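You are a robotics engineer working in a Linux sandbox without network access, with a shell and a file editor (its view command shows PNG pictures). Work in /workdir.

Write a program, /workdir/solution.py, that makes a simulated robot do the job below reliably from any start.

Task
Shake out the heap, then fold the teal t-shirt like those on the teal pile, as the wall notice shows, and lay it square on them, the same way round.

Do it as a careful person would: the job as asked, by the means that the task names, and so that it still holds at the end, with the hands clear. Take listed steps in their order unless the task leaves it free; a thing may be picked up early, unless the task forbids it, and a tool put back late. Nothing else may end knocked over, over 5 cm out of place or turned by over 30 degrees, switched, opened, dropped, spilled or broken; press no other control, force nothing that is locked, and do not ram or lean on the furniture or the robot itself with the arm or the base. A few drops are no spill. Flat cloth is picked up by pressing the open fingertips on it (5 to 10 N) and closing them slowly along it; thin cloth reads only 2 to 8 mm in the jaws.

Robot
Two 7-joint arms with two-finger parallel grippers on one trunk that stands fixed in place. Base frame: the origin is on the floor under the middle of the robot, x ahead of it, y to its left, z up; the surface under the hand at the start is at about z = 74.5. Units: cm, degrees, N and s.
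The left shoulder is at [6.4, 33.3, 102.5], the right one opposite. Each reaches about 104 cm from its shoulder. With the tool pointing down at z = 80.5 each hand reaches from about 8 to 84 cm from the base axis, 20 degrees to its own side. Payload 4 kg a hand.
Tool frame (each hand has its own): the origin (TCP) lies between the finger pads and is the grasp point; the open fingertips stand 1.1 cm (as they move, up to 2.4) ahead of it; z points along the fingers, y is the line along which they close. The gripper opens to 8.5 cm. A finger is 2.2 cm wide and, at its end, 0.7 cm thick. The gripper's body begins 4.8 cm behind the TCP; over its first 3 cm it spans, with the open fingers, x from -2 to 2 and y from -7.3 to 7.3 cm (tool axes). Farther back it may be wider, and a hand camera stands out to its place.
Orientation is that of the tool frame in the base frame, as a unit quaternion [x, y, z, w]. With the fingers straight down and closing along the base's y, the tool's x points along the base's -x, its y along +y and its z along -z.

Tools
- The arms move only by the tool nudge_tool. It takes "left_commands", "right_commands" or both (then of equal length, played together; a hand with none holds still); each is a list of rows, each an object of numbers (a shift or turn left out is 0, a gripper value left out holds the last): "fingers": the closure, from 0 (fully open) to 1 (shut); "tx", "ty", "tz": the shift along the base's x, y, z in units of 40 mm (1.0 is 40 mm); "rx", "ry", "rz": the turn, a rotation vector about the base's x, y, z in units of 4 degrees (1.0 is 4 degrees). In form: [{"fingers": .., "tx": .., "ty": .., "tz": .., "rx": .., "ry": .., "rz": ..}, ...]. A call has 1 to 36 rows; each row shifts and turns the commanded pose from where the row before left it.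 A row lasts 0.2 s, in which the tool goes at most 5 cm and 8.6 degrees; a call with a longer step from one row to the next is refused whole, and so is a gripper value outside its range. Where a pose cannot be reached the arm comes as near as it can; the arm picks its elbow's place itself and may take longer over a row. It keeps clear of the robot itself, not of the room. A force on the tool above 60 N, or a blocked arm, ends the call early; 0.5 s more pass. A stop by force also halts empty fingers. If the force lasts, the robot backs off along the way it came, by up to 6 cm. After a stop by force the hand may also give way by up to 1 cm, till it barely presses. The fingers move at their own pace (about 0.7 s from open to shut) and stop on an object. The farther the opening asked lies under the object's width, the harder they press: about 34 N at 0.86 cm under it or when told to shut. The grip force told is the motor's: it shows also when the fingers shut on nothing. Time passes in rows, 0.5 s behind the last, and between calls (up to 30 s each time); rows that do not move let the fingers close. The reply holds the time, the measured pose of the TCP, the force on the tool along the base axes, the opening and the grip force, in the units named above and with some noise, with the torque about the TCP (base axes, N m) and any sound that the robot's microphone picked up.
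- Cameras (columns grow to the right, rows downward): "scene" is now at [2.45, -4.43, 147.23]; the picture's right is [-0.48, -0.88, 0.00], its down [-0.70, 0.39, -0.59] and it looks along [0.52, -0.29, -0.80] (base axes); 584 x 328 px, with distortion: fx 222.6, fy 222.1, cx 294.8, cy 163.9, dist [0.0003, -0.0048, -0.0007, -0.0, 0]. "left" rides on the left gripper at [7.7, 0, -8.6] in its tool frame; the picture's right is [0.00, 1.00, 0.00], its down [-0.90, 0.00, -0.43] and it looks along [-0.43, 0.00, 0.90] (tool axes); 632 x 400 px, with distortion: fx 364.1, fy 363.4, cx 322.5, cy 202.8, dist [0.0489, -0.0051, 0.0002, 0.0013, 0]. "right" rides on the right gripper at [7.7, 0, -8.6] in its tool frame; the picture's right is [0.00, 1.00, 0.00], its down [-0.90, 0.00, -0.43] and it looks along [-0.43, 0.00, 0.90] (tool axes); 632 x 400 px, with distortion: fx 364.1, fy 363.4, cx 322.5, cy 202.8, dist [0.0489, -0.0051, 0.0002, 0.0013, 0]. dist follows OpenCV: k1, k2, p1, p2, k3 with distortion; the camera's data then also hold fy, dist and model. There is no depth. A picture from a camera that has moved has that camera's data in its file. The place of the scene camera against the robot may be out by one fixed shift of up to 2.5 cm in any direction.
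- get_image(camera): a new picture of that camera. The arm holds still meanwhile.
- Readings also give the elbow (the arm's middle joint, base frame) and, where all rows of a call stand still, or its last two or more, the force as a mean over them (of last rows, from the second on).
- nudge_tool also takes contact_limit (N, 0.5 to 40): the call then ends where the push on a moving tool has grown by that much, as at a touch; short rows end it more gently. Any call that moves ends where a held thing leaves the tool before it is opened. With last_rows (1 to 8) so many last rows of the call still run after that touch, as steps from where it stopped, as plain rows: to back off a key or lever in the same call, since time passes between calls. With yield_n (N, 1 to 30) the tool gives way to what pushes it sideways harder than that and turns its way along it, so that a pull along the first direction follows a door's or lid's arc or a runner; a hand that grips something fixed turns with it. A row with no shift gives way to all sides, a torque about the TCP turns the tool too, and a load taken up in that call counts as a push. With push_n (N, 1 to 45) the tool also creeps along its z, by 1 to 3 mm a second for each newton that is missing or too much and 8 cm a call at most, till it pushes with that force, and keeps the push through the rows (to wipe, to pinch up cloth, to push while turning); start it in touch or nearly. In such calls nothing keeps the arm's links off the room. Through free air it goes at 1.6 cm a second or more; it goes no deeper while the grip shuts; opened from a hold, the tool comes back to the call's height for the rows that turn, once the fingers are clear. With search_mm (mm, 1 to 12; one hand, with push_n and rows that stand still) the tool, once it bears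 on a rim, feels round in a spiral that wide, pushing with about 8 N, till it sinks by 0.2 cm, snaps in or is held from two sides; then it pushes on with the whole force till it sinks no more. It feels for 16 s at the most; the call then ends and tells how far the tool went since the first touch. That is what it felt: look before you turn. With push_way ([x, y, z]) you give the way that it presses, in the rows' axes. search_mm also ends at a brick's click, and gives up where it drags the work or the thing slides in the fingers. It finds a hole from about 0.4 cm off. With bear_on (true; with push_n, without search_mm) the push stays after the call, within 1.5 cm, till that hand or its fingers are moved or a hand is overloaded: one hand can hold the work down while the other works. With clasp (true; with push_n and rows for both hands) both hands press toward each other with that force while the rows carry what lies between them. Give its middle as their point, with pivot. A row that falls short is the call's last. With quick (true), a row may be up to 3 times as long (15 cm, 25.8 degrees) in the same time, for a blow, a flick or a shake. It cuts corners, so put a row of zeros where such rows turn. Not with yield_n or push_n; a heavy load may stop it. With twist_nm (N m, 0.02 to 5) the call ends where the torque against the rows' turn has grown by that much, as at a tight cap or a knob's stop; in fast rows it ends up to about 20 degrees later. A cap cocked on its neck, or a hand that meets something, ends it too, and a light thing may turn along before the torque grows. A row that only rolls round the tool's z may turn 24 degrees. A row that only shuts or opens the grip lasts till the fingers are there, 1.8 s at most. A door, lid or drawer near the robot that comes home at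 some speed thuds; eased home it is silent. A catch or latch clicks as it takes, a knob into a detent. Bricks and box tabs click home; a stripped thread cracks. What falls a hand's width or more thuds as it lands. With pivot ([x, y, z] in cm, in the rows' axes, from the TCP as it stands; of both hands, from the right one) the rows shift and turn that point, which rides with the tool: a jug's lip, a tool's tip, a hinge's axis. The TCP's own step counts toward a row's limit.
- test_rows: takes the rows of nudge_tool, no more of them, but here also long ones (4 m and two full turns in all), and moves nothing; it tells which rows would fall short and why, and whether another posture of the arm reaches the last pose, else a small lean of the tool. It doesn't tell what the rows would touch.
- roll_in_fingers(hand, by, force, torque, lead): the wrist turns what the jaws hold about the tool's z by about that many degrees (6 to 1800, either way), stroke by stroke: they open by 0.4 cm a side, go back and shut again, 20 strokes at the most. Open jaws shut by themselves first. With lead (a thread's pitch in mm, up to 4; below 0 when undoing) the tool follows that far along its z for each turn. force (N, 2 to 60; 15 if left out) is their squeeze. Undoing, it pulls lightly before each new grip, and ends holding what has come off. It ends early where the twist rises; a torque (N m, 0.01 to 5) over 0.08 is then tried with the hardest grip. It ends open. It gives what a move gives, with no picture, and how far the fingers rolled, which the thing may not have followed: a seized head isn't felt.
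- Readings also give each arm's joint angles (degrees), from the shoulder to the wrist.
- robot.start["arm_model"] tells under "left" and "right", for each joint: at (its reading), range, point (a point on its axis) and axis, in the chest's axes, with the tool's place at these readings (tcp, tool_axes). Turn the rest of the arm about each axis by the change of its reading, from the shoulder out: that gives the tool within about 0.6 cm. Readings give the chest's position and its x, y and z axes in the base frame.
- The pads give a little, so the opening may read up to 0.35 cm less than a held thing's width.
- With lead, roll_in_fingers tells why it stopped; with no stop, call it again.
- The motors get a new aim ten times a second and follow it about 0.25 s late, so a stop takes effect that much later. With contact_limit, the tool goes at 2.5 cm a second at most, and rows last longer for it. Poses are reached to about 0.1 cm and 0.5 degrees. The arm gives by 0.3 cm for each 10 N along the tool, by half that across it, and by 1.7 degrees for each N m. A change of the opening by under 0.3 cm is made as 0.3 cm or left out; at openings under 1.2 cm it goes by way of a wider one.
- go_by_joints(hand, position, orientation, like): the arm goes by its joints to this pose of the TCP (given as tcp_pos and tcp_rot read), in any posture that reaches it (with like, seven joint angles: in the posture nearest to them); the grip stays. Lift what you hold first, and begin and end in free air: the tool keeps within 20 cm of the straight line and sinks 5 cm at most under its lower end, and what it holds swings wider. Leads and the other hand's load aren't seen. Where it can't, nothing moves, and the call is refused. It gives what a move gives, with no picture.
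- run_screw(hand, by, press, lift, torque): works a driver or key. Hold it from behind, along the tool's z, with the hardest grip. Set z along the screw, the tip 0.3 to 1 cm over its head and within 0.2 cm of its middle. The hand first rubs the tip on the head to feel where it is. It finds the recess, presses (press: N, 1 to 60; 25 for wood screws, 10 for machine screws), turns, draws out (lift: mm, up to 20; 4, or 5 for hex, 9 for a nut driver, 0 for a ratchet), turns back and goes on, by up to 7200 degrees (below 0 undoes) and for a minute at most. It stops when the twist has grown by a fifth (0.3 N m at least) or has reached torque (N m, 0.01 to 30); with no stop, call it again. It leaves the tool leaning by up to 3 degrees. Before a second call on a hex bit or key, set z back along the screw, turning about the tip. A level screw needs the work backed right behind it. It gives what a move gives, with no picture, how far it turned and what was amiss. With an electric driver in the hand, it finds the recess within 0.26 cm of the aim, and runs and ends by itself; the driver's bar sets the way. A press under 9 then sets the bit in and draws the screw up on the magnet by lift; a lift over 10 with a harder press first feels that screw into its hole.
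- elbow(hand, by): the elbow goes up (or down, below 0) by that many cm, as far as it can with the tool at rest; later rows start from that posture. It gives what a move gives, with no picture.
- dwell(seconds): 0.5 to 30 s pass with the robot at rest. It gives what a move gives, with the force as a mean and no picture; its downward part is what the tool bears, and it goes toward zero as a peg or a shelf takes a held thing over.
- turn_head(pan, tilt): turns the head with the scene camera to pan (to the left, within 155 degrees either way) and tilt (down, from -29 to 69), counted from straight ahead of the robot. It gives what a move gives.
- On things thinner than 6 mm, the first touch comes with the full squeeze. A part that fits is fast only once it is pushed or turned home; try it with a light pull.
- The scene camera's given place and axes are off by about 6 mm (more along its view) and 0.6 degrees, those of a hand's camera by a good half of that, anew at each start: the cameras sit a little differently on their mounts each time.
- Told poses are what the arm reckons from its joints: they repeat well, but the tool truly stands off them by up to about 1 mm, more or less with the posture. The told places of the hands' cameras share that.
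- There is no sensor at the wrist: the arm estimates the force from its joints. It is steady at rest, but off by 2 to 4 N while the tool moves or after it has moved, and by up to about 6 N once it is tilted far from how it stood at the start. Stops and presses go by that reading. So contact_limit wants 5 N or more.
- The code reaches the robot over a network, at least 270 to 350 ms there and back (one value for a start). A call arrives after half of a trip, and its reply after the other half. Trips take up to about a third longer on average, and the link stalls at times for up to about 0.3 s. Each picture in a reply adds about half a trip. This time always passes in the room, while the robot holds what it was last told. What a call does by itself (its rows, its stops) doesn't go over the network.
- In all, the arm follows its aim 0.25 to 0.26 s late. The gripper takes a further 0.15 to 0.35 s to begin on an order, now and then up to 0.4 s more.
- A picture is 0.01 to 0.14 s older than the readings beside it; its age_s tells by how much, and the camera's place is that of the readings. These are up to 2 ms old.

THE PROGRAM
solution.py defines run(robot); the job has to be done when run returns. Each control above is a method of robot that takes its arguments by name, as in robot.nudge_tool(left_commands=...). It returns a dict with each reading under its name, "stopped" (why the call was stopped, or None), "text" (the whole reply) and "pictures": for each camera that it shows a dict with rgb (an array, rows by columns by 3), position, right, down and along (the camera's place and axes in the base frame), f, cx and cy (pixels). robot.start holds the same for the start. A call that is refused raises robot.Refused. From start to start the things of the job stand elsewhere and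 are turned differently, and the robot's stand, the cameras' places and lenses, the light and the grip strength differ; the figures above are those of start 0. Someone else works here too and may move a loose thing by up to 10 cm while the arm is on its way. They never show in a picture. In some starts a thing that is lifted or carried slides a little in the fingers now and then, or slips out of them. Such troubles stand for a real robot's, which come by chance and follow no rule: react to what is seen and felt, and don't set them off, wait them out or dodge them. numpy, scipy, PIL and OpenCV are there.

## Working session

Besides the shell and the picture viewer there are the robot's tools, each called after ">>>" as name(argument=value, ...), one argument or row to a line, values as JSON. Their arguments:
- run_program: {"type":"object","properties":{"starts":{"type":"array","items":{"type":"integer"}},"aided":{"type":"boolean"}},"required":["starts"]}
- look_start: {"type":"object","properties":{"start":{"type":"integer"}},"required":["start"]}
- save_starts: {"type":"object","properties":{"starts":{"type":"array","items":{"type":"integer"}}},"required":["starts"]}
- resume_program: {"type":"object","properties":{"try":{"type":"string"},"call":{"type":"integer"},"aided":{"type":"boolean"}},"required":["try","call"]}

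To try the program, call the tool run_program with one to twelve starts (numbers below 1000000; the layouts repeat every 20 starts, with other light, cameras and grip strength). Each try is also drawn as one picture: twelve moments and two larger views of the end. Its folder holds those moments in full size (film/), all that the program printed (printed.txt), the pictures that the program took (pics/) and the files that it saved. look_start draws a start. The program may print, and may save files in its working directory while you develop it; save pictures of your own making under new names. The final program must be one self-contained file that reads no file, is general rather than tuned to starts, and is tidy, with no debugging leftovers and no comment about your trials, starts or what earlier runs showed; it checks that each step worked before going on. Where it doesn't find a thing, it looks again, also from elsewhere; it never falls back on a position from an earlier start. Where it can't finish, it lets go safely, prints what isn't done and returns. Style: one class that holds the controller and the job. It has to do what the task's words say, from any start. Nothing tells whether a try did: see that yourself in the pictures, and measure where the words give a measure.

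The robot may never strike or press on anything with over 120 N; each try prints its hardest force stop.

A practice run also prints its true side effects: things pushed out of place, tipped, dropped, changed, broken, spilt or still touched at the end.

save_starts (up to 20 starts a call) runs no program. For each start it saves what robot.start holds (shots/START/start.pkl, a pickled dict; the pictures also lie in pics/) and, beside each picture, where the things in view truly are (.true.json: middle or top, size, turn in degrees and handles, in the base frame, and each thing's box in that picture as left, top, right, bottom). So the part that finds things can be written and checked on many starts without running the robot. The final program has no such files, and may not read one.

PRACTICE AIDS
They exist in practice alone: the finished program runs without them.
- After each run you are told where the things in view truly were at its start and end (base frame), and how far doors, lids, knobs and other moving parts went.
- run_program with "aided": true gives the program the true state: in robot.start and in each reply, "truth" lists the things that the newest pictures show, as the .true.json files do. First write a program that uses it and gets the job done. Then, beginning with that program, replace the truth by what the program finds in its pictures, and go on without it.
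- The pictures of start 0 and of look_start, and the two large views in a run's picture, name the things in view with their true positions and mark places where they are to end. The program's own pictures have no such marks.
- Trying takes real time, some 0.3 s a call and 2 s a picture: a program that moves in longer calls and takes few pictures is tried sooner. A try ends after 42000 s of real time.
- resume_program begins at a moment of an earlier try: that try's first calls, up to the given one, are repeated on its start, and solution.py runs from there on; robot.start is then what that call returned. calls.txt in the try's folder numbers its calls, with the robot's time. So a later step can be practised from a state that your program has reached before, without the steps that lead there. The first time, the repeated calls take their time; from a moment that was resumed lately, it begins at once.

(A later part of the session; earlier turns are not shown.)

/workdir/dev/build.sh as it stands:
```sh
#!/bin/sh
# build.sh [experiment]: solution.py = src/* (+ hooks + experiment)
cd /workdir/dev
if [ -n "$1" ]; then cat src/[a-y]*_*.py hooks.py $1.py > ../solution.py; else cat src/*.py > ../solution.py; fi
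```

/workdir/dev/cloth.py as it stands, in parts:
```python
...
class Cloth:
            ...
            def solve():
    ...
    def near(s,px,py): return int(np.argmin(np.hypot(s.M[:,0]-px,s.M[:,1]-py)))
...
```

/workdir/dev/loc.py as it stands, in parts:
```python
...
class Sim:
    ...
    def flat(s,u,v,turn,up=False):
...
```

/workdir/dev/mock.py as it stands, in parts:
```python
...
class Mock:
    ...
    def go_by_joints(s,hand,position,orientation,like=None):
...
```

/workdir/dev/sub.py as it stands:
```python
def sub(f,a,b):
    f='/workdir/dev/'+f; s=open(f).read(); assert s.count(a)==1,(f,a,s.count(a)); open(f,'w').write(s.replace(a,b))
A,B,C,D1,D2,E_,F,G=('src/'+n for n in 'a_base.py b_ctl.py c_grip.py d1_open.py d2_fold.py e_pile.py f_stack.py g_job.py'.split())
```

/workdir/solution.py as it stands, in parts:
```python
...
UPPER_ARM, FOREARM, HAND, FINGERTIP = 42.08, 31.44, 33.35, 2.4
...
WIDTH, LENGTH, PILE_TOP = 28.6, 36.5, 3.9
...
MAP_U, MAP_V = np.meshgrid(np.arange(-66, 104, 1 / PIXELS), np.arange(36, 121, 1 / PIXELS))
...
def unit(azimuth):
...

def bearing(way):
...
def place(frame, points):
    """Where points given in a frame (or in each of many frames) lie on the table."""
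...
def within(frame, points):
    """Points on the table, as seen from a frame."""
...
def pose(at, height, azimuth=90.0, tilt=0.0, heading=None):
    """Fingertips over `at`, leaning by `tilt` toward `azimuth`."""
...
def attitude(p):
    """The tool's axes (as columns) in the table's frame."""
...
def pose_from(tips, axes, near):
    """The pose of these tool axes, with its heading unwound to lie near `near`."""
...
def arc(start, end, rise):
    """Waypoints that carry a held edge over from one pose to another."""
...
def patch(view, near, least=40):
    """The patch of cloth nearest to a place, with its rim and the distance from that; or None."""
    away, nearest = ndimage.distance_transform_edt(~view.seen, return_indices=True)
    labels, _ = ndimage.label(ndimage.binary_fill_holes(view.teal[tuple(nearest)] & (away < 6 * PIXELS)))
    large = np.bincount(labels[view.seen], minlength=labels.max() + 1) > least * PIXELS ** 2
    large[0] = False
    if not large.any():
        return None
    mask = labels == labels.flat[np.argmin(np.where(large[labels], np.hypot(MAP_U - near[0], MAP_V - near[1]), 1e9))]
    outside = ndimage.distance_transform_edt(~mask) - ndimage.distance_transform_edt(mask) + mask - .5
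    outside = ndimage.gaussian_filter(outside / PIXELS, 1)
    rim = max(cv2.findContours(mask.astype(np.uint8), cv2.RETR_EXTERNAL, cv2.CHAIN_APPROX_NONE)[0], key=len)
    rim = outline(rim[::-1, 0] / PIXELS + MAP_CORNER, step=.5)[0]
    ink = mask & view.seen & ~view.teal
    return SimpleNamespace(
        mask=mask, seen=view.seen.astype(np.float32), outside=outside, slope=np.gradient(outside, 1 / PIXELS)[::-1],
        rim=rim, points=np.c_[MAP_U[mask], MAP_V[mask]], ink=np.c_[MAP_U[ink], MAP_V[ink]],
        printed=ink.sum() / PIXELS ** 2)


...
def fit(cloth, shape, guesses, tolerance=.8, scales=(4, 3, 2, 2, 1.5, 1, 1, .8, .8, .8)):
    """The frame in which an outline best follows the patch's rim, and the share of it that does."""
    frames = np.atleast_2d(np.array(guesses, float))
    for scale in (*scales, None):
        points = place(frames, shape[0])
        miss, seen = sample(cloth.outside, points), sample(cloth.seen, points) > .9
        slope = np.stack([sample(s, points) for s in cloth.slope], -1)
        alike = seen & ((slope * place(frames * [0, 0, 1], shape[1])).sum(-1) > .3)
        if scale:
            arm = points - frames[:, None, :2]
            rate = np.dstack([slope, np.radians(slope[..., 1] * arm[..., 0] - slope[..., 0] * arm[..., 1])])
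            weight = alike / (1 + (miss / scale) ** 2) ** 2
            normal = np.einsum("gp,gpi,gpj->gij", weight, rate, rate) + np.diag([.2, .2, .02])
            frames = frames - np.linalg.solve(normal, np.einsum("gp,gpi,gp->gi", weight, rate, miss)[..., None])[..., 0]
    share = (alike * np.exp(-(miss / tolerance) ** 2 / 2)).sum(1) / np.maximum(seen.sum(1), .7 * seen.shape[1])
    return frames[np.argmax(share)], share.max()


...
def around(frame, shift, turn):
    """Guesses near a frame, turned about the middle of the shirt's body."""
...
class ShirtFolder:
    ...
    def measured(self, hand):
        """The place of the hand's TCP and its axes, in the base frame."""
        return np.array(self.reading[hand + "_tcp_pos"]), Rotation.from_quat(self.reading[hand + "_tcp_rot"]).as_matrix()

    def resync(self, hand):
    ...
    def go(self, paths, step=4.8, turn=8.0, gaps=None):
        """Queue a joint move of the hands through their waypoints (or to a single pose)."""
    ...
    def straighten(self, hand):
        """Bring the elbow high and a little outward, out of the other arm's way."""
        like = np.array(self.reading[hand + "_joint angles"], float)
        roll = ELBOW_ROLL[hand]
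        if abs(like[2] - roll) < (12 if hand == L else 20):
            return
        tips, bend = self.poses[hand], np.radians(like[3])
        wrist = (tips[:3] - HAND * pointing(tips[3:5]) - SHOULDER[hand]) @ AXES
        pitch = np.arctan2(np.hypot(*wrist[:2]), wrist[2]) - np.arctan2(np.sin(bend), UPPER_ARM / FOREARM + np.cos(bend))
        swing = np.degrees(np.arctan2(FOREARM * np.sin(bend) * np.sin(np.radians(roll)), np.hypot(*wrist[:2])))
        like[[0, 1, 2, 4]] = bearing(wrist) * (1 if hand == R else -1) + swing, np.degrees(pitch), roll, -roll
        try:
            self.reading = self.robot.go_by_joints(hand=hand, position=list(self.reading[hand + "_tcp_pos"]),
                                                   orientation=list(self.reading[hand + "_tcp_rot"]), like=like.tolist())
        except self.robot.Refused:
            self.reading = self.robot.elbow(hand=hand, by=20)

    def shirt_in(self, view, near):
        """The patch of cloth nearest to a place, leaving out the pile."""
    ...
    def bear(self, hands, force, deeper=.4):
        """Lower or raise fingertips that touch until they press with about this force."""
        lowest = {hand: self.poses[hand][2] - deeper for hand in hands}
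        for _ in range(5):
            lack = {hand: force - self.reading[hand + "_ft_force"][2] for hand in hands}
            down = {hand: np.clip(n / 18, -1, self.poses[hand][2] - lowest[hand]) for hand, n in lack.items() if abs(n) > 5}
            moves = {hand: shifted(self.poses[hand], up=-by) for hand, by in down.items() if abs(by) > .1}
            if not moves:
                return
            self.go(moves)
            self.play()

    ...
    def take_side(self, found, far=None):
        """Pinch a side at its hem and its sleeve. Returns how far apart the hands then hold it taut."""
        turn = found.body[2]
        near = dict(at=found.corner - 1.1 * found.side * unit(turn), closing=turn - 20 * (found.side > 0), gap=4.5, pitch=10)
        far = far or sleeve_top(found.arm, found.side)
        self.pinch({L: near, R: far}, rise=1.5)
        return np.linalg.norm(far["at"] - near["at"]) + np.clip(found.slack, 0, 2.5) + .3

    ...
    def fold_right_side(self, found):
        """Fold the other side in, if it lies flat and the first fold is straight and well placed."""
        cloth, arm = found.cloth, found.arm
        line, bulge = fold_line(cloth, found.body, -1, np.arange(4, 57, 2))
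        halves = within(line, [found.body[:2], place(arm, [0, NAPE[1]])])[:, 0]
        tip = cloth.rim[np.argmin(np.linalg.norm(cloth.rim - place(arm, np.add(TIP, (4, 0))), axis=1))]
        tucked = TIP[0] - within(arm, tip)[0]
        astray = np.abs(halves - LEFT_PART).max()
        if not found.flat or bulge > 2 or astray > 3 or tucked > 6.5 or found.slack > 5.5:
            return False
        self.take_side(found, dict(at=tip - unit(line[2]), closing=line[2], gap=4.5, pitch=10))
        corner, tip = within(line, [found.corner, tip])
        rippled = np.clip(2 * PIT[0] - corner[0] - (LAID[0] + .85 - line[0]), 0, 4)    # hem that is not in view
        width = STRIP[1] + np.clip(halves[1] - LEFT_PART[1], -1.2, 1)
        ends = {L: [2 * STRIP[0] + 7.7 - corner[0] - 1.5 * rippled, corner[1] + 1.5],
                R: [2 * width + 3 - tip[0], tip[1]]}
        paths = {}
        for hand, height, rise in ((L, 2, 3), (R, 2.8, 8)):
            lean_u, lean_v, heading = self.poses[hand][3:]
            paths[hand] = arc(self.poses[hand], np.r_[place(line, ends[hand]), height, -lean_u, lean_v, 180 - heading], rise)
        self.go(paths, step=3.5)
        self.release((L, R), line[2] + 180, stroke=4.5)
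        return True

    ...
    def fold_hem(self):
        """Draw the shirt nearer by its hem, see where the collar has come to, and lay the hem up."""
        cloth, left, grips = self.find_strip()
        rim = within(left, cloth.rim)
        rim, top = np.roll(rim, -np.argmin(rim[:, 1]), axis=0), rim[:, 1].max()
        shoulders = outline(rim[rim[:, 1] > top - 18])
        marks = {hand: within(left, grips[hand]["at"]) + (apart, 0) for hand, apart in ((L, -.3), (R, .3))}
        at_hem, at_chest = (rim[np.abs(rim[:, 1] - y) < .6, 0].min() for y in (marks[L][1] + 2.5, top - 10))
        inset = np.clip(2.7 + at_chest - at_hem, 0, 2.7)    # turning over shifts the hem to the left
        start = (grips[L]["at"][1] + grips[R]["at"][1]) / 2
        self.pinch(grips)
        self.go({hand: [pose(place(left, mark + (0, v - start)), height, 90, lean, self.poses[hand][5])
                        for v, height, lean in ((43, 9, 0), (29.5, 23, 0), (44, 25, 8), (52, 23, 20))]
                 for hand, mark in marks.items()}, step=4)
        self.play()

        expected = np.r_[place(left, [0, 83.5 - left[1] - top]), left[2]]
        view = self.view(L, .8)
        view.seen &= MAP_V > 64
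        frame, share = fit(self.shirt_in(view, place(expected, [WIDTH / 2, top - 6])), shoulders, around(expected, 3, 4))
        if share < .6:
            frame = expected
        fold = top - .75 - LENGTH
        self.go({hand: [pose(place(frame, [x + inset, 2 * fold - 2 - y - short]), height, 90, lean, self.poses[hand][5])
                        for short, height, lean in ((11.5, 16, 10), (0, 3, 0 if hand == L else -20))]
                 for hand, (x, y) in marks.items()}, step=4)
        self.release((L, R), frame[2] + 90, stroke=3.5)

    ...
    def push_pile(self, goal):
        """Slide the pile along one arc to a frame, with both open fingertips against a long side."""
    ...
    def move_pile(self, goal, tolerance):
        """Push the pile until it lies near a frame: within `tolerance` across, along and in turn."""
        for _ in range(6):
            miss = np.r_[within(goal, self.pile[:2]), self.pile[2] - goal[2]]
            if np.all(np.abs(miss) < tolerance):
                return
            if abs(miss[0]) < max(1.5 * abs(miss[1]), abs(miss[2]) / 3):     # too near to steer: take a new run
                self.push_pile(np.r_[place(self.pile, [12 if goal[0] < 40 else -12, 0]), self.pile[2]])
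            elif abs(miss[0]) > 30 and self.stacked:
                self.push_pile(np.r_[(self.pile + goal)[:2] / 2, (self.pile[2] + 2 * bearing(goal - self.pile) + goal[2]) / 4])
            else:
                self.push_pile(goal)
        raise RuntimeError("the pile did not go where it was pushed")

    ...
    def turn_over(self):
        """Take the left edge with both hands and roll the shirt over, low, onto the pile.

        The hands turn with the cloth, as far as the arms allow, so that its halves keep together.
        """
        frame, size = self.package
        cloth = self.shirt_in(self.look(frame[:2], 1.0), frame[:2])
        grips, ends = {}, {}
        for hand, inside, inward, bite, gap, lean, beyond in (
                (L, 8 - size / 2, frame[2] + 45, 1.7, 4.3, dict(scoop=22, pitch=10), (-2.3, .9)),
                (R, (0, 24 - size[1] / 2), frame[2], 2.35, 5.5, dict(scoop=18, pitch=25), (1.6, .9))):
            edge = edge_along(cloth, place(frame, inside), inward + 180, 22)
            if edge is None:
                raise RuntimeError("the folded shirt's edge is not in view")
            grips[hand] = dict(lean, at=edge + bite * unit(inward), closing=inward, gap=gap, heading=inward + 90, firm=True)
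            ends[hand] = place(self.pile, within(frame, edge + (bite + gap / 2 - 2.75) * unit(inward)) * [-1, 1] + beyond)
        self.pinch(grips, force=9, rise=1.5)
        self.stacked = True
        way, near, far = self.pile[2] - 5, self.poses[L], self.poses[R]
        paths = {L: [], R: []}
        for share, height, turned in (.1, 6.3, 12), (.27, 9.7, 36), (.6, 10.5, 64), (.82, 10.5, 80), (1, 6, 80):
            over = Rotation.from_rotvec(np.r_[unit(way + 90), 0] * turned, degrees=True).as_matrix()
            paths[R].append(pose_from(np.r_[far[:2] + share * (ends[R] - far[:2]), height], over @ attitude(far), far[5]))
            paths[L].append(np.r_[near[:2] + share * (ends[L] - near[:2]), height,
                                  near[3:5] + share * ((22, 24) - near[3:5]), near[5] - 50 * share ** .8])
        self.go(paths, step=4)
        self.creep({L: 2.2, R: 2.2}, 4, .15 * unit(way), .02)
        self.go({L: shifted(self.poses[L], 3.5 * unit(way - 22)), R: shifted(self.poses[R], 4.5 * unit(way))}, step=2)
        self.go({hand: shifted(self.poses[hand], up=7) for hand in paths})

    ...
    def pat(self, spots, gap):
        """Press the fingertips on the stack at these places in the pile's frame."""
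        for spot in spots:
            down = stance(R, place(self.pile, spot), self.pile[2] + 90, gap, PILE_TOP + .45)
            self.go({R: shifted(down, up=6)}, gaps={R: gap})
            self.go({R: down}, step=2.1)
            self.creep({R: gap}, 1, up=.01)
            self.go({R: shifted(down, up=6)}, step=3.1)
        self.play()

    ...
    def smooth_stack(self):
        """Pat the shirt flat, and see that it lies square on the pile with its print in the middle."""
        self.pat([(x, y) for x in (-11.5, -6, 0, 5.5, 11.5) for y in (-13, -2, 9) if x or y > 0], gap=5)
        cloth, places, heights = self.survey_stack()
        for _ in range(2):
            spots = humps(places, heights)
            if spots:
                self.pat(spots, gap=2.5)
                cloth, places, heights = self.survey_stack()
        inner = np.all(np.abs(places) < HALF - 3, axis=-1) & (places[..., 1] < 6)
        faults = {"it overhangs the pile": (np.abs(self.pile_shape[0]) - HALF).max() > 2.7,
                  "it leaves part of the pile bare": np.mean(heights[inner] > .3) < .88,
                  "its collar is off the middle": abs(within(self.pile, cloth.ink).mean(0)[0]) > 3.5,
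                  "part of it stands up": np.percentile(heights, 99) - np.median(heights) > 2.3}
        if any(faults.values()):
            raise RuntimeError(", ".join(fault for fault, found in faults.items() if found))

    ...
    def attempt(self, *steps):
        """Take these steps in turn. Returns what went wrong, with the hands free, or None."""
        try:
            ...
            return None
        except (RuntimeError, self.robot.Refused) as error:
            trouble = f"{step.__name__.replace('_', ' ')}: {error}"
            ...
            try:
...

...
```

```bash
cd /workdir/dev; cat > e14.py <<'EOF'
from sub import *
sub(F,"self.pile[2] + 90, gap, PILE_TOP + .45)","self.pile[2], gap, PILE_TOP + .45)")
sub(F,"[(x, y) for x in (-11.5, -6, 0, 5.5, 11.5) for y in (-13, -2, 9) if x or y > 0], gap=5)","[(0, 7), *((x, y) for x in (-8.8, 8.5) for y in (12, 6.5, 1, -4.5, -10, -15))], gap=5)")
sub(A,"""    mask = labels == labels.flat[np.argmin(np.where(large[labels], np.hypot(MAP_U - near[0], MAP_V - near[1]), 1e9))]
""","""    off = np.where(large[labels], np.hypot(MAP_U - near[0], MAP_V - near[1]), np.inf)
    mask = labels == labels.flat[np.argmin(off)]
""")
sub(A,"""            frames = frames - np.linalg.solve(normal, np.einsum("gp,gpi,gp->gi", weight, rate, miss)[..., None])[..., 0]
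""","""            pull = np.einsum("gp,gpi,gp->gi", weight, rate, miss)
            frames = frames - np.linalg.solve(normal, pull[..., None])[..., 0]
""")
sub(B,"""        return np.array(self.reading[hand + "_tcp_pos"]), Rotation.from_quat(self.reading[hand + "_tcp_rot"]).as_matrix()
""","""        axes = Rotation.from_quat(self.reading[hand + "_tcp_rot"]).as_matrix()
        return np.array(self.reading[hand + "_tcp_pos"]), axes
""")
sub(B,"""        pitch = np.arctan2(np.hypot(*wrist[:2]), wrist[2]) - np.arctan2(np.sin(bend), UPPER_ARM / FOREARM + np.cos(bend))
        swing = np.degrees(np.arctan2(FOREARM * np.sin(bend) * np.sin(np.radians(roll)), np.hypot(*wrist[:2])))
""","""        out = np.hypot(*wrist[:2])
        pitch = np.arctan2(out, wrist[2]) - np.arctan2(np.sin(bend), UPPER_ARM / FOREARM + np.cos(bend))
        swing = np.degrees(np.arctan2(FOREARM * np.sin(bend) * np.sin(np.radians(roll)), out))
""")
sub(B,"""            self.reading = self.robot.go_by_joints(hand=hand, position=list(self.reading[hand + "_tcp_pos"]),
                                                   orientation=list(self.reading[hand + "_tcp_rot"]), like=like.tolist())
""","""            self.reading = self.robot.go_by_joints(
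                hand=hand, position=list(self.reading[hand + "_tcp_pos"]),
                orientation=list(self.reading[hand + "_tcp_rot"]), like=like.tolist())
""")
sub(C,"""            down = {hand: np.clip(n / 18, -1, self.poses[hand][2] - lowest[hand]) for hand, n in lack.items() if abs(n) > 5}
""","""            down = {hand: np.clip(newtons / 18, -1, self.poses[hand][2] - lowest[hand])
                    for hand, newtons in lack.items() if abs(newtons) > 5}
""")
sub(D2,"""        near = dict(at=found.corner - 1.1 * found.side * unit(turn), closing=turn - 20 * (found.side > 0), gap=4.5, pitch=10)
""","""        near = dict(at=found.corner - 1.1 * found.side * unit(turn), closing=turn - 20 * (found.side > 0),
                    gap=4.5, pitch=10)
""")
sub(D2,"""            paths[hand] = arc(self.poses[hand], np.r_[place(line, ends[hand]), height, -lean_u, lean_v, 180 - heading], rise)
""","""            mirrored = np.r_[place(line, ends[hand]), height, -lean_u, lean_v, 180 - heading]
            paths[hand] = arc(self.poses[hand], mirrored, rise)
""")
sub(D2,"""        frame, share = fit(self.shirt_in(view, place(expected, [WIDTH / 2, top - 6])), shoulders, around(expected, 3, 4))
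""","""        cloth = self.shirt_in(view, place(expected, [WIDTH / 2, top - 6]))
        frame, share = fit(cloth, shoulders, around(expected, 3, 4))
""")
sub(D2,"""        self.go({hand: [pose(place(frame, [x + inset, 2 * fold - 2 - y - short]), height, 90, lean, self.poses[hand][5])
                        for short, height, lean in ((11.5, 16, 10), (0, 3, 0 if hand == L else -20))]
""","""        self.go({hand: [pose(place(frame, [x + inset, 2 * fold - y - short]), height, 90, lean, self.poses[hand][5])
                        for short, height, lean in ((13.5, 16, 10), (2, 3, 0 if hand == L else -20))]
""")
sub(E_,"""                self.push_pile(np.r_[(self.pile + goal)[:2] / 2, (self.pile[2] + 2 * bearing(goal - self.pile) + goal[2]) / 4])
""","""                turn = (self.pile[2] + 2 * bearing(goal - self.pile) + goal[2]) / 4
                self.push_pile(np.r_[(self.pile + goal)[:2] / 2, turn])
""")
sub(F,"""            grips[hand] = dict(lean, at=edge + bite * unit(inward), closing=inward, gap=gap, heading=inward + 90, firm=True)
            ends[hand] = place(self.pile, within(frame, edge + (bite + gap / 2 - 2.75) * unit(inward)) * [-1, 1] + beyond)
""","""            at = edge + bite * unit(inward)
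            grips[hand] = dict(lean, at=at, closing=inward, gap=gap, heading=inward + 90, firm=True)
            ends[hand] = place(self.pile, within(frame, at + (gap / 2 - 2.75) * unit(inward)) * [-1, 1] + beyond)
""")
sub(F,"""            paths[R].append(pose_from(np.r_[far[:2] + share * (ends[R] - far[:2]), height], over @ attitude(far), far[5]))
""","""            tips = np.r_[far[:2] + share * (ends[R] - far[:2]), height]
            paths[R].append(pose_from(tips, over @ attitude(far), far[5]))
""")
EOF
PYTHONPATH=. python3 e14.py
./build.sh x31; (DRY=1 timeout 250 python3 dry2.py 3 > /tmp/d3.txt 2>&1 &  DRY=1 FAIL=smooth_stack:1 timeout 250 python3 dry2.py 1 > /tmp/d1.txt 2>&1; wait); grep -v "pic " /tmp/d3.txt | grep -E "pat|wrong|Not done|clear |Error" | cut -c1-170 | tail -32; tail -2 /tmp/d3.txt | cut -c1-150; echo; grep -E "wrong|Not done|Error|clear_pile" /tmp/d1.txt | cut -c1-170 | head; tail -2 /tmp/d1.txt | cut -c1-150; ./build.sh; awk 'length>120' ../solution.py
```

```text
   ! clear (38.7, 1.9, 2.3, 0) j6 [31. 51.] dq 26
   ! clear (18.3, 1.8, 0.0, 20) j6 [ 7. 67.] dq 20
#86[240.1|13] pat<smooth_stack(30) R[-1.8 79.4  4. ] F[0 0 0] g5.00 q-31,48,-14,80,13,53,-17
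#87[246.8|13] pat<smooth_stack(29) R[ 3.4 58.5  8. ] F[0 0 0] g5.00 q-31,24,-16,121,11,37,-24
#88[253.5|13] pat<smooth_stack(29) R[16.3 78.2  8. ] F[0 0 0] g5.00 q-51,39,-14,90,11,52,2
#89[260.2|13] pat<smooth_stack(29) R[20.2 62.7 10. ] F[0 0 0] g5.00 q-60,22,-16,119,9,41,6
#97[271.8|14] pat<smooth_stack(14) R[15.2 72.8 10.3] F[0 0 0] g2.50 q-60,35,-30,99,21,52,-10
#105[283.4|15] pat<smooth_stack(14) R[15.2 72.8 10.3] F[0 0 0] g2.50 q-66,38,-41,99,29,55,-17
#124[324.1] joints right like[-105.   31.  -18.   27.   18.   96.   41.] q[-106.   32.  -26.   28.    7.   95.   45.] None
   fit find_pile [65.6 75.4 -3.7] 0.98

A step went wrong (smooth stack: a move was stopped: test).
#88[245.1|14] look<clear_pile(9) R[ 0.3 69.2 51. ] F[0 0 0] g8.50 q-26,8,-15,60,12,93,-31
#90[249.2|15] pinch<clear_pile(14) R[ 4.9 88.8  3.5] F[0 0 0] g4.50 q-37,57,-12,61,11,63,-5
#92[252.6|15] pinch<clear_pile(7) R[ 5.1 88.9  5.5] F[0 0 0] g0.40 q-37,56,-11,60,10,66,-5
#94[261.4|15] lay_aside<clear_pile(28) R[-32.  62.   6.] F[0 0 0] g0.40 q21,44,4,88,19,35,-57
#95[263.9|15] let_go<clear_pile(8) L[-28.  38.  16.] F[0 0 0] g4.50 q39,31,-7,90,3,45,3 R[-32.  62.  12.] F[0 0 0] g4.50 q20,39,2,84,18,43,-54
#223[597.6] joints right like[-105.   31.  -18.   27.   18.   97.   41.] q[-107.   32.  -26.   27.    7.   96.   45.] None
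   fit find_pile [65.6 75.  -3.6] 0.98
                 R: [pose((right - 2, 78), 25, 90, 30), pose((right, 89), 53.5, 112, 70), pose((right, 89), 45, 108, 60),
```

```bash
cd /workdir/dev; cat > e15.py <<'EOF'
from sub import *
sub(D1,"""                 R: [pose((right - 2, 78), 25, 90, 30), pose((right, 89), 53.5, 112, 70), pose((right, 89), 45, 108, 60),
                     pose((right, 63), 13, 80, 5), pose((right, 58), 5, 70, 0)]})""","""                 R: [pose((right - 2, 78), 25, 90, 30), pose((right, 89), 53.5, 112, 70),
                     pose((right, 89), 45, 108, 60), pose((right, 63), 13, 80, 5), pose((right, 58), 5, 70, 0)]})""")
sub(G,"except (RuntimeError, self.robot.Refused) as error:","except (RuntimeError, ValueError, self.robot.Refused) as error:")
EOF
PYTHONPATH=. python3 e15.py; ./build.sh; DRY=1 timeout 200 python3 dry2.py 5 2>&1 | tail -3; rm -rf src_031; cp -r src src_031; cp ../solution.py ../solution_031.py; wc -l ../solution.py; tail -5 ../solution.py
```

```text
diag [-16.47025389  34.57925102 -31.84759093]
A step went wrong (smooth stack: part of it stands up).
Not done: the shirt does not lie neatly folded on the pile.
1078 ../solution.py
            print("Not done: the pile is not back in its place.")


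def run(robot):
    ShirtFolder(robot).work()
```

>>> run_program(
  starts=[64,65,66,67,68,69,70,71,72,73,74,75],
)

```text
start 64: the program ran to its end; ended at 652 s after 209 calls; force stops 2, the hardest at 70 N; side effects: none; picture: runs/031_start64/film.png
truly, at the start (base frame, cm): teal t-shirt middle [58.8, -46.5, 78.9], its own corners (two of the hem, then the upper outer ends) [[66.0, -52.5, 74.9], [56.7, -47.0, 74.7], [73.4, -43.2, 75.7], [59.5, -55.5, 74.6]], the middle of its top edge [53.3, -36.5, 75.0], 12% lying open
truly, at the end (base frame, cm): teal t-shirt middle [82.3, -38.3, 76.9], its own corners (two of the hem, then the upper outer ends) [[92.6, -41.9, 74.7], [75.5, -41.8, 75.4], [99.6, -49.3, 75.5], [68.2, -23.0, 76.6]], the middle of its top edge [81.6, -33.0, 74.9], 26% lying open
A step went wrong (smooth stack: a place is out of reach).
A step went wrong (fold sides: the cloth slipped out of the fingers).
A step went wrong (fold sides: the shirt does not come to lie flat).
Not done: the shirt does not lie neatly folded on the pile.

start 65: the program ran to its end; ended at 713 s after 241 calls; force stops 0; side effects: none; picture: runs/031_start65/film.png
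truly, at the start (base frame, cm): teal t-shirt middle [60.8, -42.1, 78.9], its own corners (two of the hem, then the upper outer ends) [[53.6, -36.0, 74.9], [62.9, -41.5, 74.7], [46.3, -45.3, 75.7], [60.2, -33.0, 74.6]], the middle of its top edge [66.3, -52.1, 75.0], 12% lying open
truly, at the end (base frame, cm): teal t-shirt middle [52.8, -64.9, 75.4], its own corners (two of the hem, then the upper outer ends) [[34.7, -59.0, 74.6], [29.6, -52.7, 76.3], [53.6, -89.3, 76.2], [77.9, -41.1, 74.6]], the middle of its top edge [74.2, -76.9, 74.7], 60% lying open
A step went wrong (smooth stack: its collar is off the middle).
A step went wrong (spread by the ends: the shirt was not held by an end).
A step went wrong (lay by a side: no sleeve lies free beside the corner that is held).
A step went wrong (fold sides: a place is out of reach).
A step went wrong (fold sides: the shirt does not lie open).
Not done: the shirt does not lie neatly folded on the pile.

start 66: the program ran to its end; ended at 320 s after 107 calls; force stops 0; side effects: none; picture: runs/031_start66/film.png
truly, at the start (base frame, cm): teal t-shirt middle [60.8, -42.1, 78.9], its own corners (two of the hem, then the upper outer ends) [[53.6, -36.0, 74.9], [62.9, -41.5, 74.7], [46.3, -45.3, 75.7], [60.2, -33.0, 74.6]], the middle of its top edge [66.3, -52.1, 75.0], 12% lying open
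truly, at the end (base frame, cm): teal t-shirt middle [19.3, -97.1, 79.6], its own corners (two of the hem, then the upper outer ends) [[28.5, -101.4, 79.2], [20.1, -106.9, 79.6], [24.0, -108.4, 79.9], [21.6, -104.2, 79.9]], the middle of its top edge [34.9, -108.0, 78.6], 29% lying open

start 67: the program ran to its end; ended at 670 s after 215 calls; force stops 0; side effects: none; picture: runs/031_start67/film.png
truly, at the start (base frame, cm): teal t-shirt middle [58.8, -46.5, 78.9], its own corners (two of the hem, then the upper outer ends) [[66.0, -52.5, 74.9], [56.7, -47.0, 74.7], [73.4, -43.2, 75.7], [59.5, -55.5, 74.6]], the middle of its top edge [53.3, -36.5, 75.0], 12% lying open
truly, at the end (base frame, cm): teal t-shirt middle [46.4, -37.6, 75.4], its own corners (two of the hem, then the upper outer ends) [[16.6, -66.8, 75.2], [48.1, -63.2, 74.7], [63.0, -11.2, 74.6], [61.5, -55.2, 74.7]], the middle of its top edge [63.3, -18.0, 75.4], 45% lying open
A step went wrong (fold sides: the cloth slipped out of the fingers).
A step went wrong (spread by the ends: the shirt was not held by an end).
A step went wrong (lay by a side: no sleeve lies free beside the corner that is held).
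A step went wrong (lay by a side: no sleeve lies free beside the corner that is held).
A step went wrong (fold sides: the shirt does not lie open).
A step went wrong (lay by a side: the cloth slipped out of the fingers).
A step went wrong (spread by the ends: the shirt was not held by an end).
A step went wrong (lay by a side: no sleeve lies free beside the corner that is held).
Not done: the shirt does not lie neatly folded on the pile.

start 68: the program ran to its end; ended at 355 s after 121 calls; force stops 0; side effects: none; picture: runs/031_start68/film.png
truly, at the start (base frame, cm): teal t-shirt middle [60.8, -42.1, 78.9], its own corners (two of the hem, then the upper outer ends) [[53.6, -36.0, 74.9], [62.9, -41.5, 74.7], [46.3, -45.3, 75.7], [60.2, -33.0, 74.6]], the middle of its top edge [66.3, -52.1, 75.0], 12% lying open
truly, at the end (base frame, cm): teal t-shirt middle [7.2, -98.7, 79.6], its own corners (two of the hem, then the upper outer ends) [[19.3, -102.7, 78.9], [7.7, -109.4, 79.7], [5.5, -111.4, 80.1], [7.7, -106.0, 79.6]], the middle of its top edge [20.1, -112.7, 78.6], 28% lying open

start 69: the program ran to its end; ended at 871 s after 285 calls; force stops 0; side effects: none; picture: runs/031_start69/film.png
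truly, at the start (base frame, cm): teal t-shirt middle [60.8, -42.1, 78.9], its own corners (two of the hem, then the upper outer ends) [[53.6, -36.0, 74.9], [62.9, -41.5, 74.7], [46.3, -45.3, 75.7], [60.2, -33.0, 74.6]], the middle of its top edge [66.3, -52.1, 75.0], 12% lying open
truly, at the end (base frame, cm): teal t-shirt middle [11.9, -101.2, 79.7], its own corners (two of the hem, then the upper outer ends) [[23.7, -102.8, 78.8], [14.5, -109.8, 79.8], [17.4, -111.9, 79.6], [11.7, -108.1, 79.3]], the middle of its top edge [27.0, -112.8, 78.6], 29% lying open
A step went wrong (turn over: the folded shirt's edge is not in view).
A step went wrong (fold hem: the sides are not folded in neatly).

start 70: the program ran to its end; ended at 369 s after 136 calls; force stops 0; side effects: shop pile was pushed out of place; picture: runs/031_start70/film.png
truly, at the start (base frame, cm): teal t-shirt middle [58.8, -46.5, 78.9], its own corners (two of the hem, then the upper outer ends) [[66.0, -52.5, 74.9], [56.7, -47.0, 74.7], [73.4, -43.2, 75.7], [59.5, -55.5, 74.6]], the middle of its top edge [53.3, -36.5, 75.0], 12% lying open
truly, at the end (base frame, cm): teal t-shirt middle [44.9, -58.1, 79.7], its own corners (two of the hem, then the upper outer ends) [[57.6, -59.6, 78.9], [47.4, -70.4, 79.9], [50.3, -68.5, 80.2], [48.9, -64.0, 78.9]], the middle of its top edge [59.6, -67.5, 78.6], 28% lying open
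A step went wrong (smooth stack: a place is out of reach).
A step went wrong (clear pile: a place is out of reach).
A step went wrong (clear pile: a place is out of reach).
A step went wrong (clear pile: a place is out of reach).
A step went wrong (clear pile: a place is out of reach).
A step went wrong (clear pile: a place is out of reach).
A step went wrong (clear pile: a place is out of reach).
A step went wrong (clear pile: a place is out of reach).
A step went wrong (clear pile: a place is out of reach).
A step went wrong (clear pile: a place is out of reach).
A step went wrong (clear pile: a place is out of reach).
A step went wrong (clear pile: a place is out of reach).
Not done: the shirt does not lie neatly folded on the pile.
Not done: the pile is not back in its place.

start 71: the program ran to its end; ended at 1000 s after 325 calls; force stops 0; side effects: none; picture: runs/031_start71/film.png
truly, at the start (base frame, cm): teal t-shirt middle [60.8, -42.1, 78.9], its own corners (two of the hem, then the upper outer ends) [[53.6, -36.0, 74.9], [62.9, -41.5, 74.7], [46.3, -45.3, 75.7], [60.2, -33.0, 74.6]], the middle of its top edge [66.3, -52.1, 75.0], 12% lying open
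truly, at the end (base frame, cm): teal t-shirt middle [4.4, -102.8, 79.5], its own corners (two of the hem, then the upper outer ends) [[12.7, -101.6, 79.0], [8.3, -114.3, 79.4], [6.0, -114.8, 80.1], [6.6, -110.5, 80.0]], the middle of its top edge [20.9, -113.8, 77.1], 31% lying open
A step went wrong (smooth stack: a place is out of reach).
A step went wrong (spread by the ends: the shirt was not held by an end).
A step went wrong (lay by a side: no sleeve lies free beside the corner that is held).
A step went wrong (lay by a side: no sleeve lies free beside the corner that is held).
A step went wrong (lay by a side: no sleeve lies free beside the corner that is held).

start 72: the program ran to its end; ended at 930 s after 309 calls; force stops 0; side effects: none; picture: runs/031_start72/film.png
truly, at the start (base frame, cm): teal t-shirt middle [60.8, -42.1, 78.9], its own corners (two of the hem, then the upper outer ends) [[53.6, -36.0, 74.9], [62.9, -41.5, 74.7], [46.3, -45.3, 75.7], [60.2, -33.0, 74.6]], the middle of its top edge [66.3, -52.1, 75.0], 12% lying open
truly, at the end (base frame, cm): teal t-shirt middle [22.9, -89.0, 79.4], its own corners (two of the hem, then the upper outer ends) [[30.4, -95.9, 79.0], [23.8, -99.4, 79.1], [21.9, -98.7, 78.6], [19.7, -93.5, 80.2]], the middle of its top edge [28.8, -107.4, 78.6], 28% lying open
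A step went wrong (spread by the ends: the shirt was not held by an end).
A step went wrong (lay by a side: no sleeve lies free beside the corner that is held).
A step went wrong (lay by a side: no sleeve lies free beside the corner that is held).
A step went wrong (lay by a side: no sleeve lies free beside the corner that is held).
A step went wrong (lay by a side: no sleeve lies free beside the corner that is held).
A step went wrong (lay by a side: no sleeve lies free beside the corner that is held).
A step went wrong (smooth stack: its collar is off the middle).
Not done: the shirt does not lie neatly folded on the pile.

start 73: the program ran to its end; ended at 412 s after 176 calls; force stops 0; side effects: shop tee on the floor; picture: runs/031_start73/film.png
truly, at the start (base frame, cm): teal t-shirt middle [58.8, -46.5, 78.9], its own corners (two of the hem, then the upper outer ends) [[66.0, -52.5, 74.9], [56.7, -47.0, 74.7], [73.4, -43.2, 75.7], [59.5, -55.5, 74.6]], the middle of its top edge [53.3, -36.5, 75.0], 12% lying open
truly, at the end (base frame, cm): teal t-shirt middle [58.6, -1.8, 3.0], its own corners (two of the hem, then the upper outer ends) [[58.1, 6.4, 0.9], [66.0, -4.1, 3.7], [63.9, -0.5, 0.1], [49.1, -8.8, 0.1]], the middle of its top edge [58.2, -5.6, 0.2], 20% lying open
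A step went wrong (fold sides: the cloth slipped out of the fingers).
A step went wrong (hang and shake: the shirt is not on the table).
A step went wrong (hang and shake: the shirt is not on the table).
A step went wrong (hang and shake: the shirt is not on the table).
A step went wrong (hang and shake: the shirt is not on the table).
A step went wrong (hang and shake: the shirt is not on the table).
A step went wrong (hang and shake: the shirt is not on the table).
A step went wrong (hang and shake: the shirt is not on the table).
A step went wrong (hang and shake: the shirt is not on the table).
A step went wrong (hang and shake: the shirt is not on the table).
A step went wrong (hang and shake: the shirt is not on the table).
A step went wrong (hang and shake: the shirt is not on the table).
Not done: the shirt does not lie neatly folded on the pile.

start 74: the program ran to its end; ended at 316 s after 100 calls; force stops 0; side effects: none; picture: runs/031_start74/film.png
truly, at the start (base frame, cm): teal t-shirt middle [58.8, -46.5, 78.9], its own corners (two of the hem, then the upper outer ends) [[66.0, -52.5, 74.9], [56.7, -47.0, 74.7], [73.4, -43.2, 75.7], [59.5, -55.5, 74.6]], the middle of its top edge [53.3, -36.5, 75.0], 12% lying open
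truly, at the end (base frame, cm): teal t-shirt middle [10.1, -91.2, 79.7], its own corners (two of the hem, then the upper outer ends) [[19.8, -91.4, 79.3], [7.5, -103.3, 79.4], [13.4, -102.3, 79.0], [15.2, -90.3, 79.1]], the middle of its top edge [25.8, -102.7, 78.6], 31% lying open

start 75: the program ran to its end; ended at 668 s after 228 calls; force stops 0; side effects: none; picture: runs/031_start75/film.png
truly, at the start (base frame, cm): teal t-shirt middle [60.8, -42.1, 78.9], its own corners (two of the hem, then the upper outer ends) [[53.6, -36.0, 74.9], [62.9, -41.5, 74.7], [46.3, -45.3, 75.7], [60.2, -33.0, 74.6]], the middle of its top edge [66.3, -52.1, 75.0], 12% lying open
truly, at the end (base frame, cm): teal t-shirt middle [40.3, -44.8, 76.0], its own corners (two of the hem, then the upper outer ends) [[68.0, -26.1, 75.0], [62.3, -29.8, 74.7], [34.1, -62.5, 74.6], [38.3, -62.2, 74.8]], the middle of its top edge [17.8, -63.5, 76.2], 42% lying open
A step went wrong (turn over: the folded shirt's edge is not in view).
A step went wrong (smooth stack: a place is out of reach).
A step went wrong (lay by a side: no sleeve lies free beside the corner that is held).
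Not done: the shirt does not lie neatly folded on the pile.
```

```bash
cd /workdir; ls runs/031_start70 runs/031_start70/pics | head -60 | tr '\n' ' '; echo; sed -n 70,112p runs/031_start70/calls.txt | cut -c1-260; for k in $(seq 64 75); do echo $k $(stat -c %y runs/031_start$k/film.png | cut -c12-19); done
```

```text
runs/031_start70: calls.txt film film.png pics printed.txt solution.py  runs/031_start70/pics: 000_left.json 000_left.png 000_right.json 000_right.png 000_scene.json 000_scene.png 003_right.json 003_right.png 008_right.json 008_right.png 012_right.json 012_right.png 022_left.json 022_left.png 030_right.json 030_right.png 040_right.json 040_right.png 042_right.json 042_right.png 045_right.json 045_right.png 054_right.json 054_right.png 056_right.json 056_right.png 058_right.json 058_right.png 064_right.json 064_right.png 066_right.json 066_right.png 068_right.json 068_right.png 073_left.json 073_left.png 076_right.json 076_right.png 080_right.json 080_right.png 082_right.json 082_right.png 090_right.json 090_right.png 096_right.json 096_right.png 098_right.json 098_right.png 104_right.json 104_right.png 110_right.json 
70 216.2 s nudge_tool
71 216.6 s get_image
72 219.9 s nudge_tool
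73 220.2 s get_image
74 224.1 s nudge_tool
75 227.4 s nudge_tool
76 232.7 s nudge_tool
77 237.6 s nudge_tool
78 237.9 s get_image
79 242.9 s go_by_joints
80 246.9 s nudge_tool
81 247.9 s nudge_tool
82 253.2 s nudge_tool
83 253.5 s get_image
84 257.7 s nudge_tool
85 258.7 s nudge_tool
86 266.3 s nudge_tool
87 273.0 s nudge_tool
88 274.0 s nudge_tool
89 279.0 s nudge_tool
90 281.2 s nudge_tool
91 282.8 s nudge_tool
92 285.0 s nudge_tool
93 287.2 s nudge_tool
94 288.2 s nudge_tool
95 290.5 s nudge_tool
96 292.7 s nudge_tool
97 293.8 s nudge_tool
98 296.0 s nudge_tool
99 298.2 s nudge_tool
100 299.3 s nudge_tool
101 301.5 s nudge_tool
102 303.8 s nudge_tool
103 304.8 s nudge_tool
104 307.0 s nudge_tool
105 309.2 s nudge_tool
106 310.2 s nudge_tool
107 312.5 s nudge_tool
108 314.7 s nudge_tool
109 315.7 s nudge_tool
110 318.0 s nudge_tool
111 320.2 s nudge_tool
112 321.2 s nudge_tool
64 00:00:00
65 00:00:00
66 00:00:00
67 00:00:00
68 00:00:00
69 00:00:00
70 00:00:00
71 00:00:00
72 00:00:00
73 00:00:00
74 00:00:00
75 00:00:00
```

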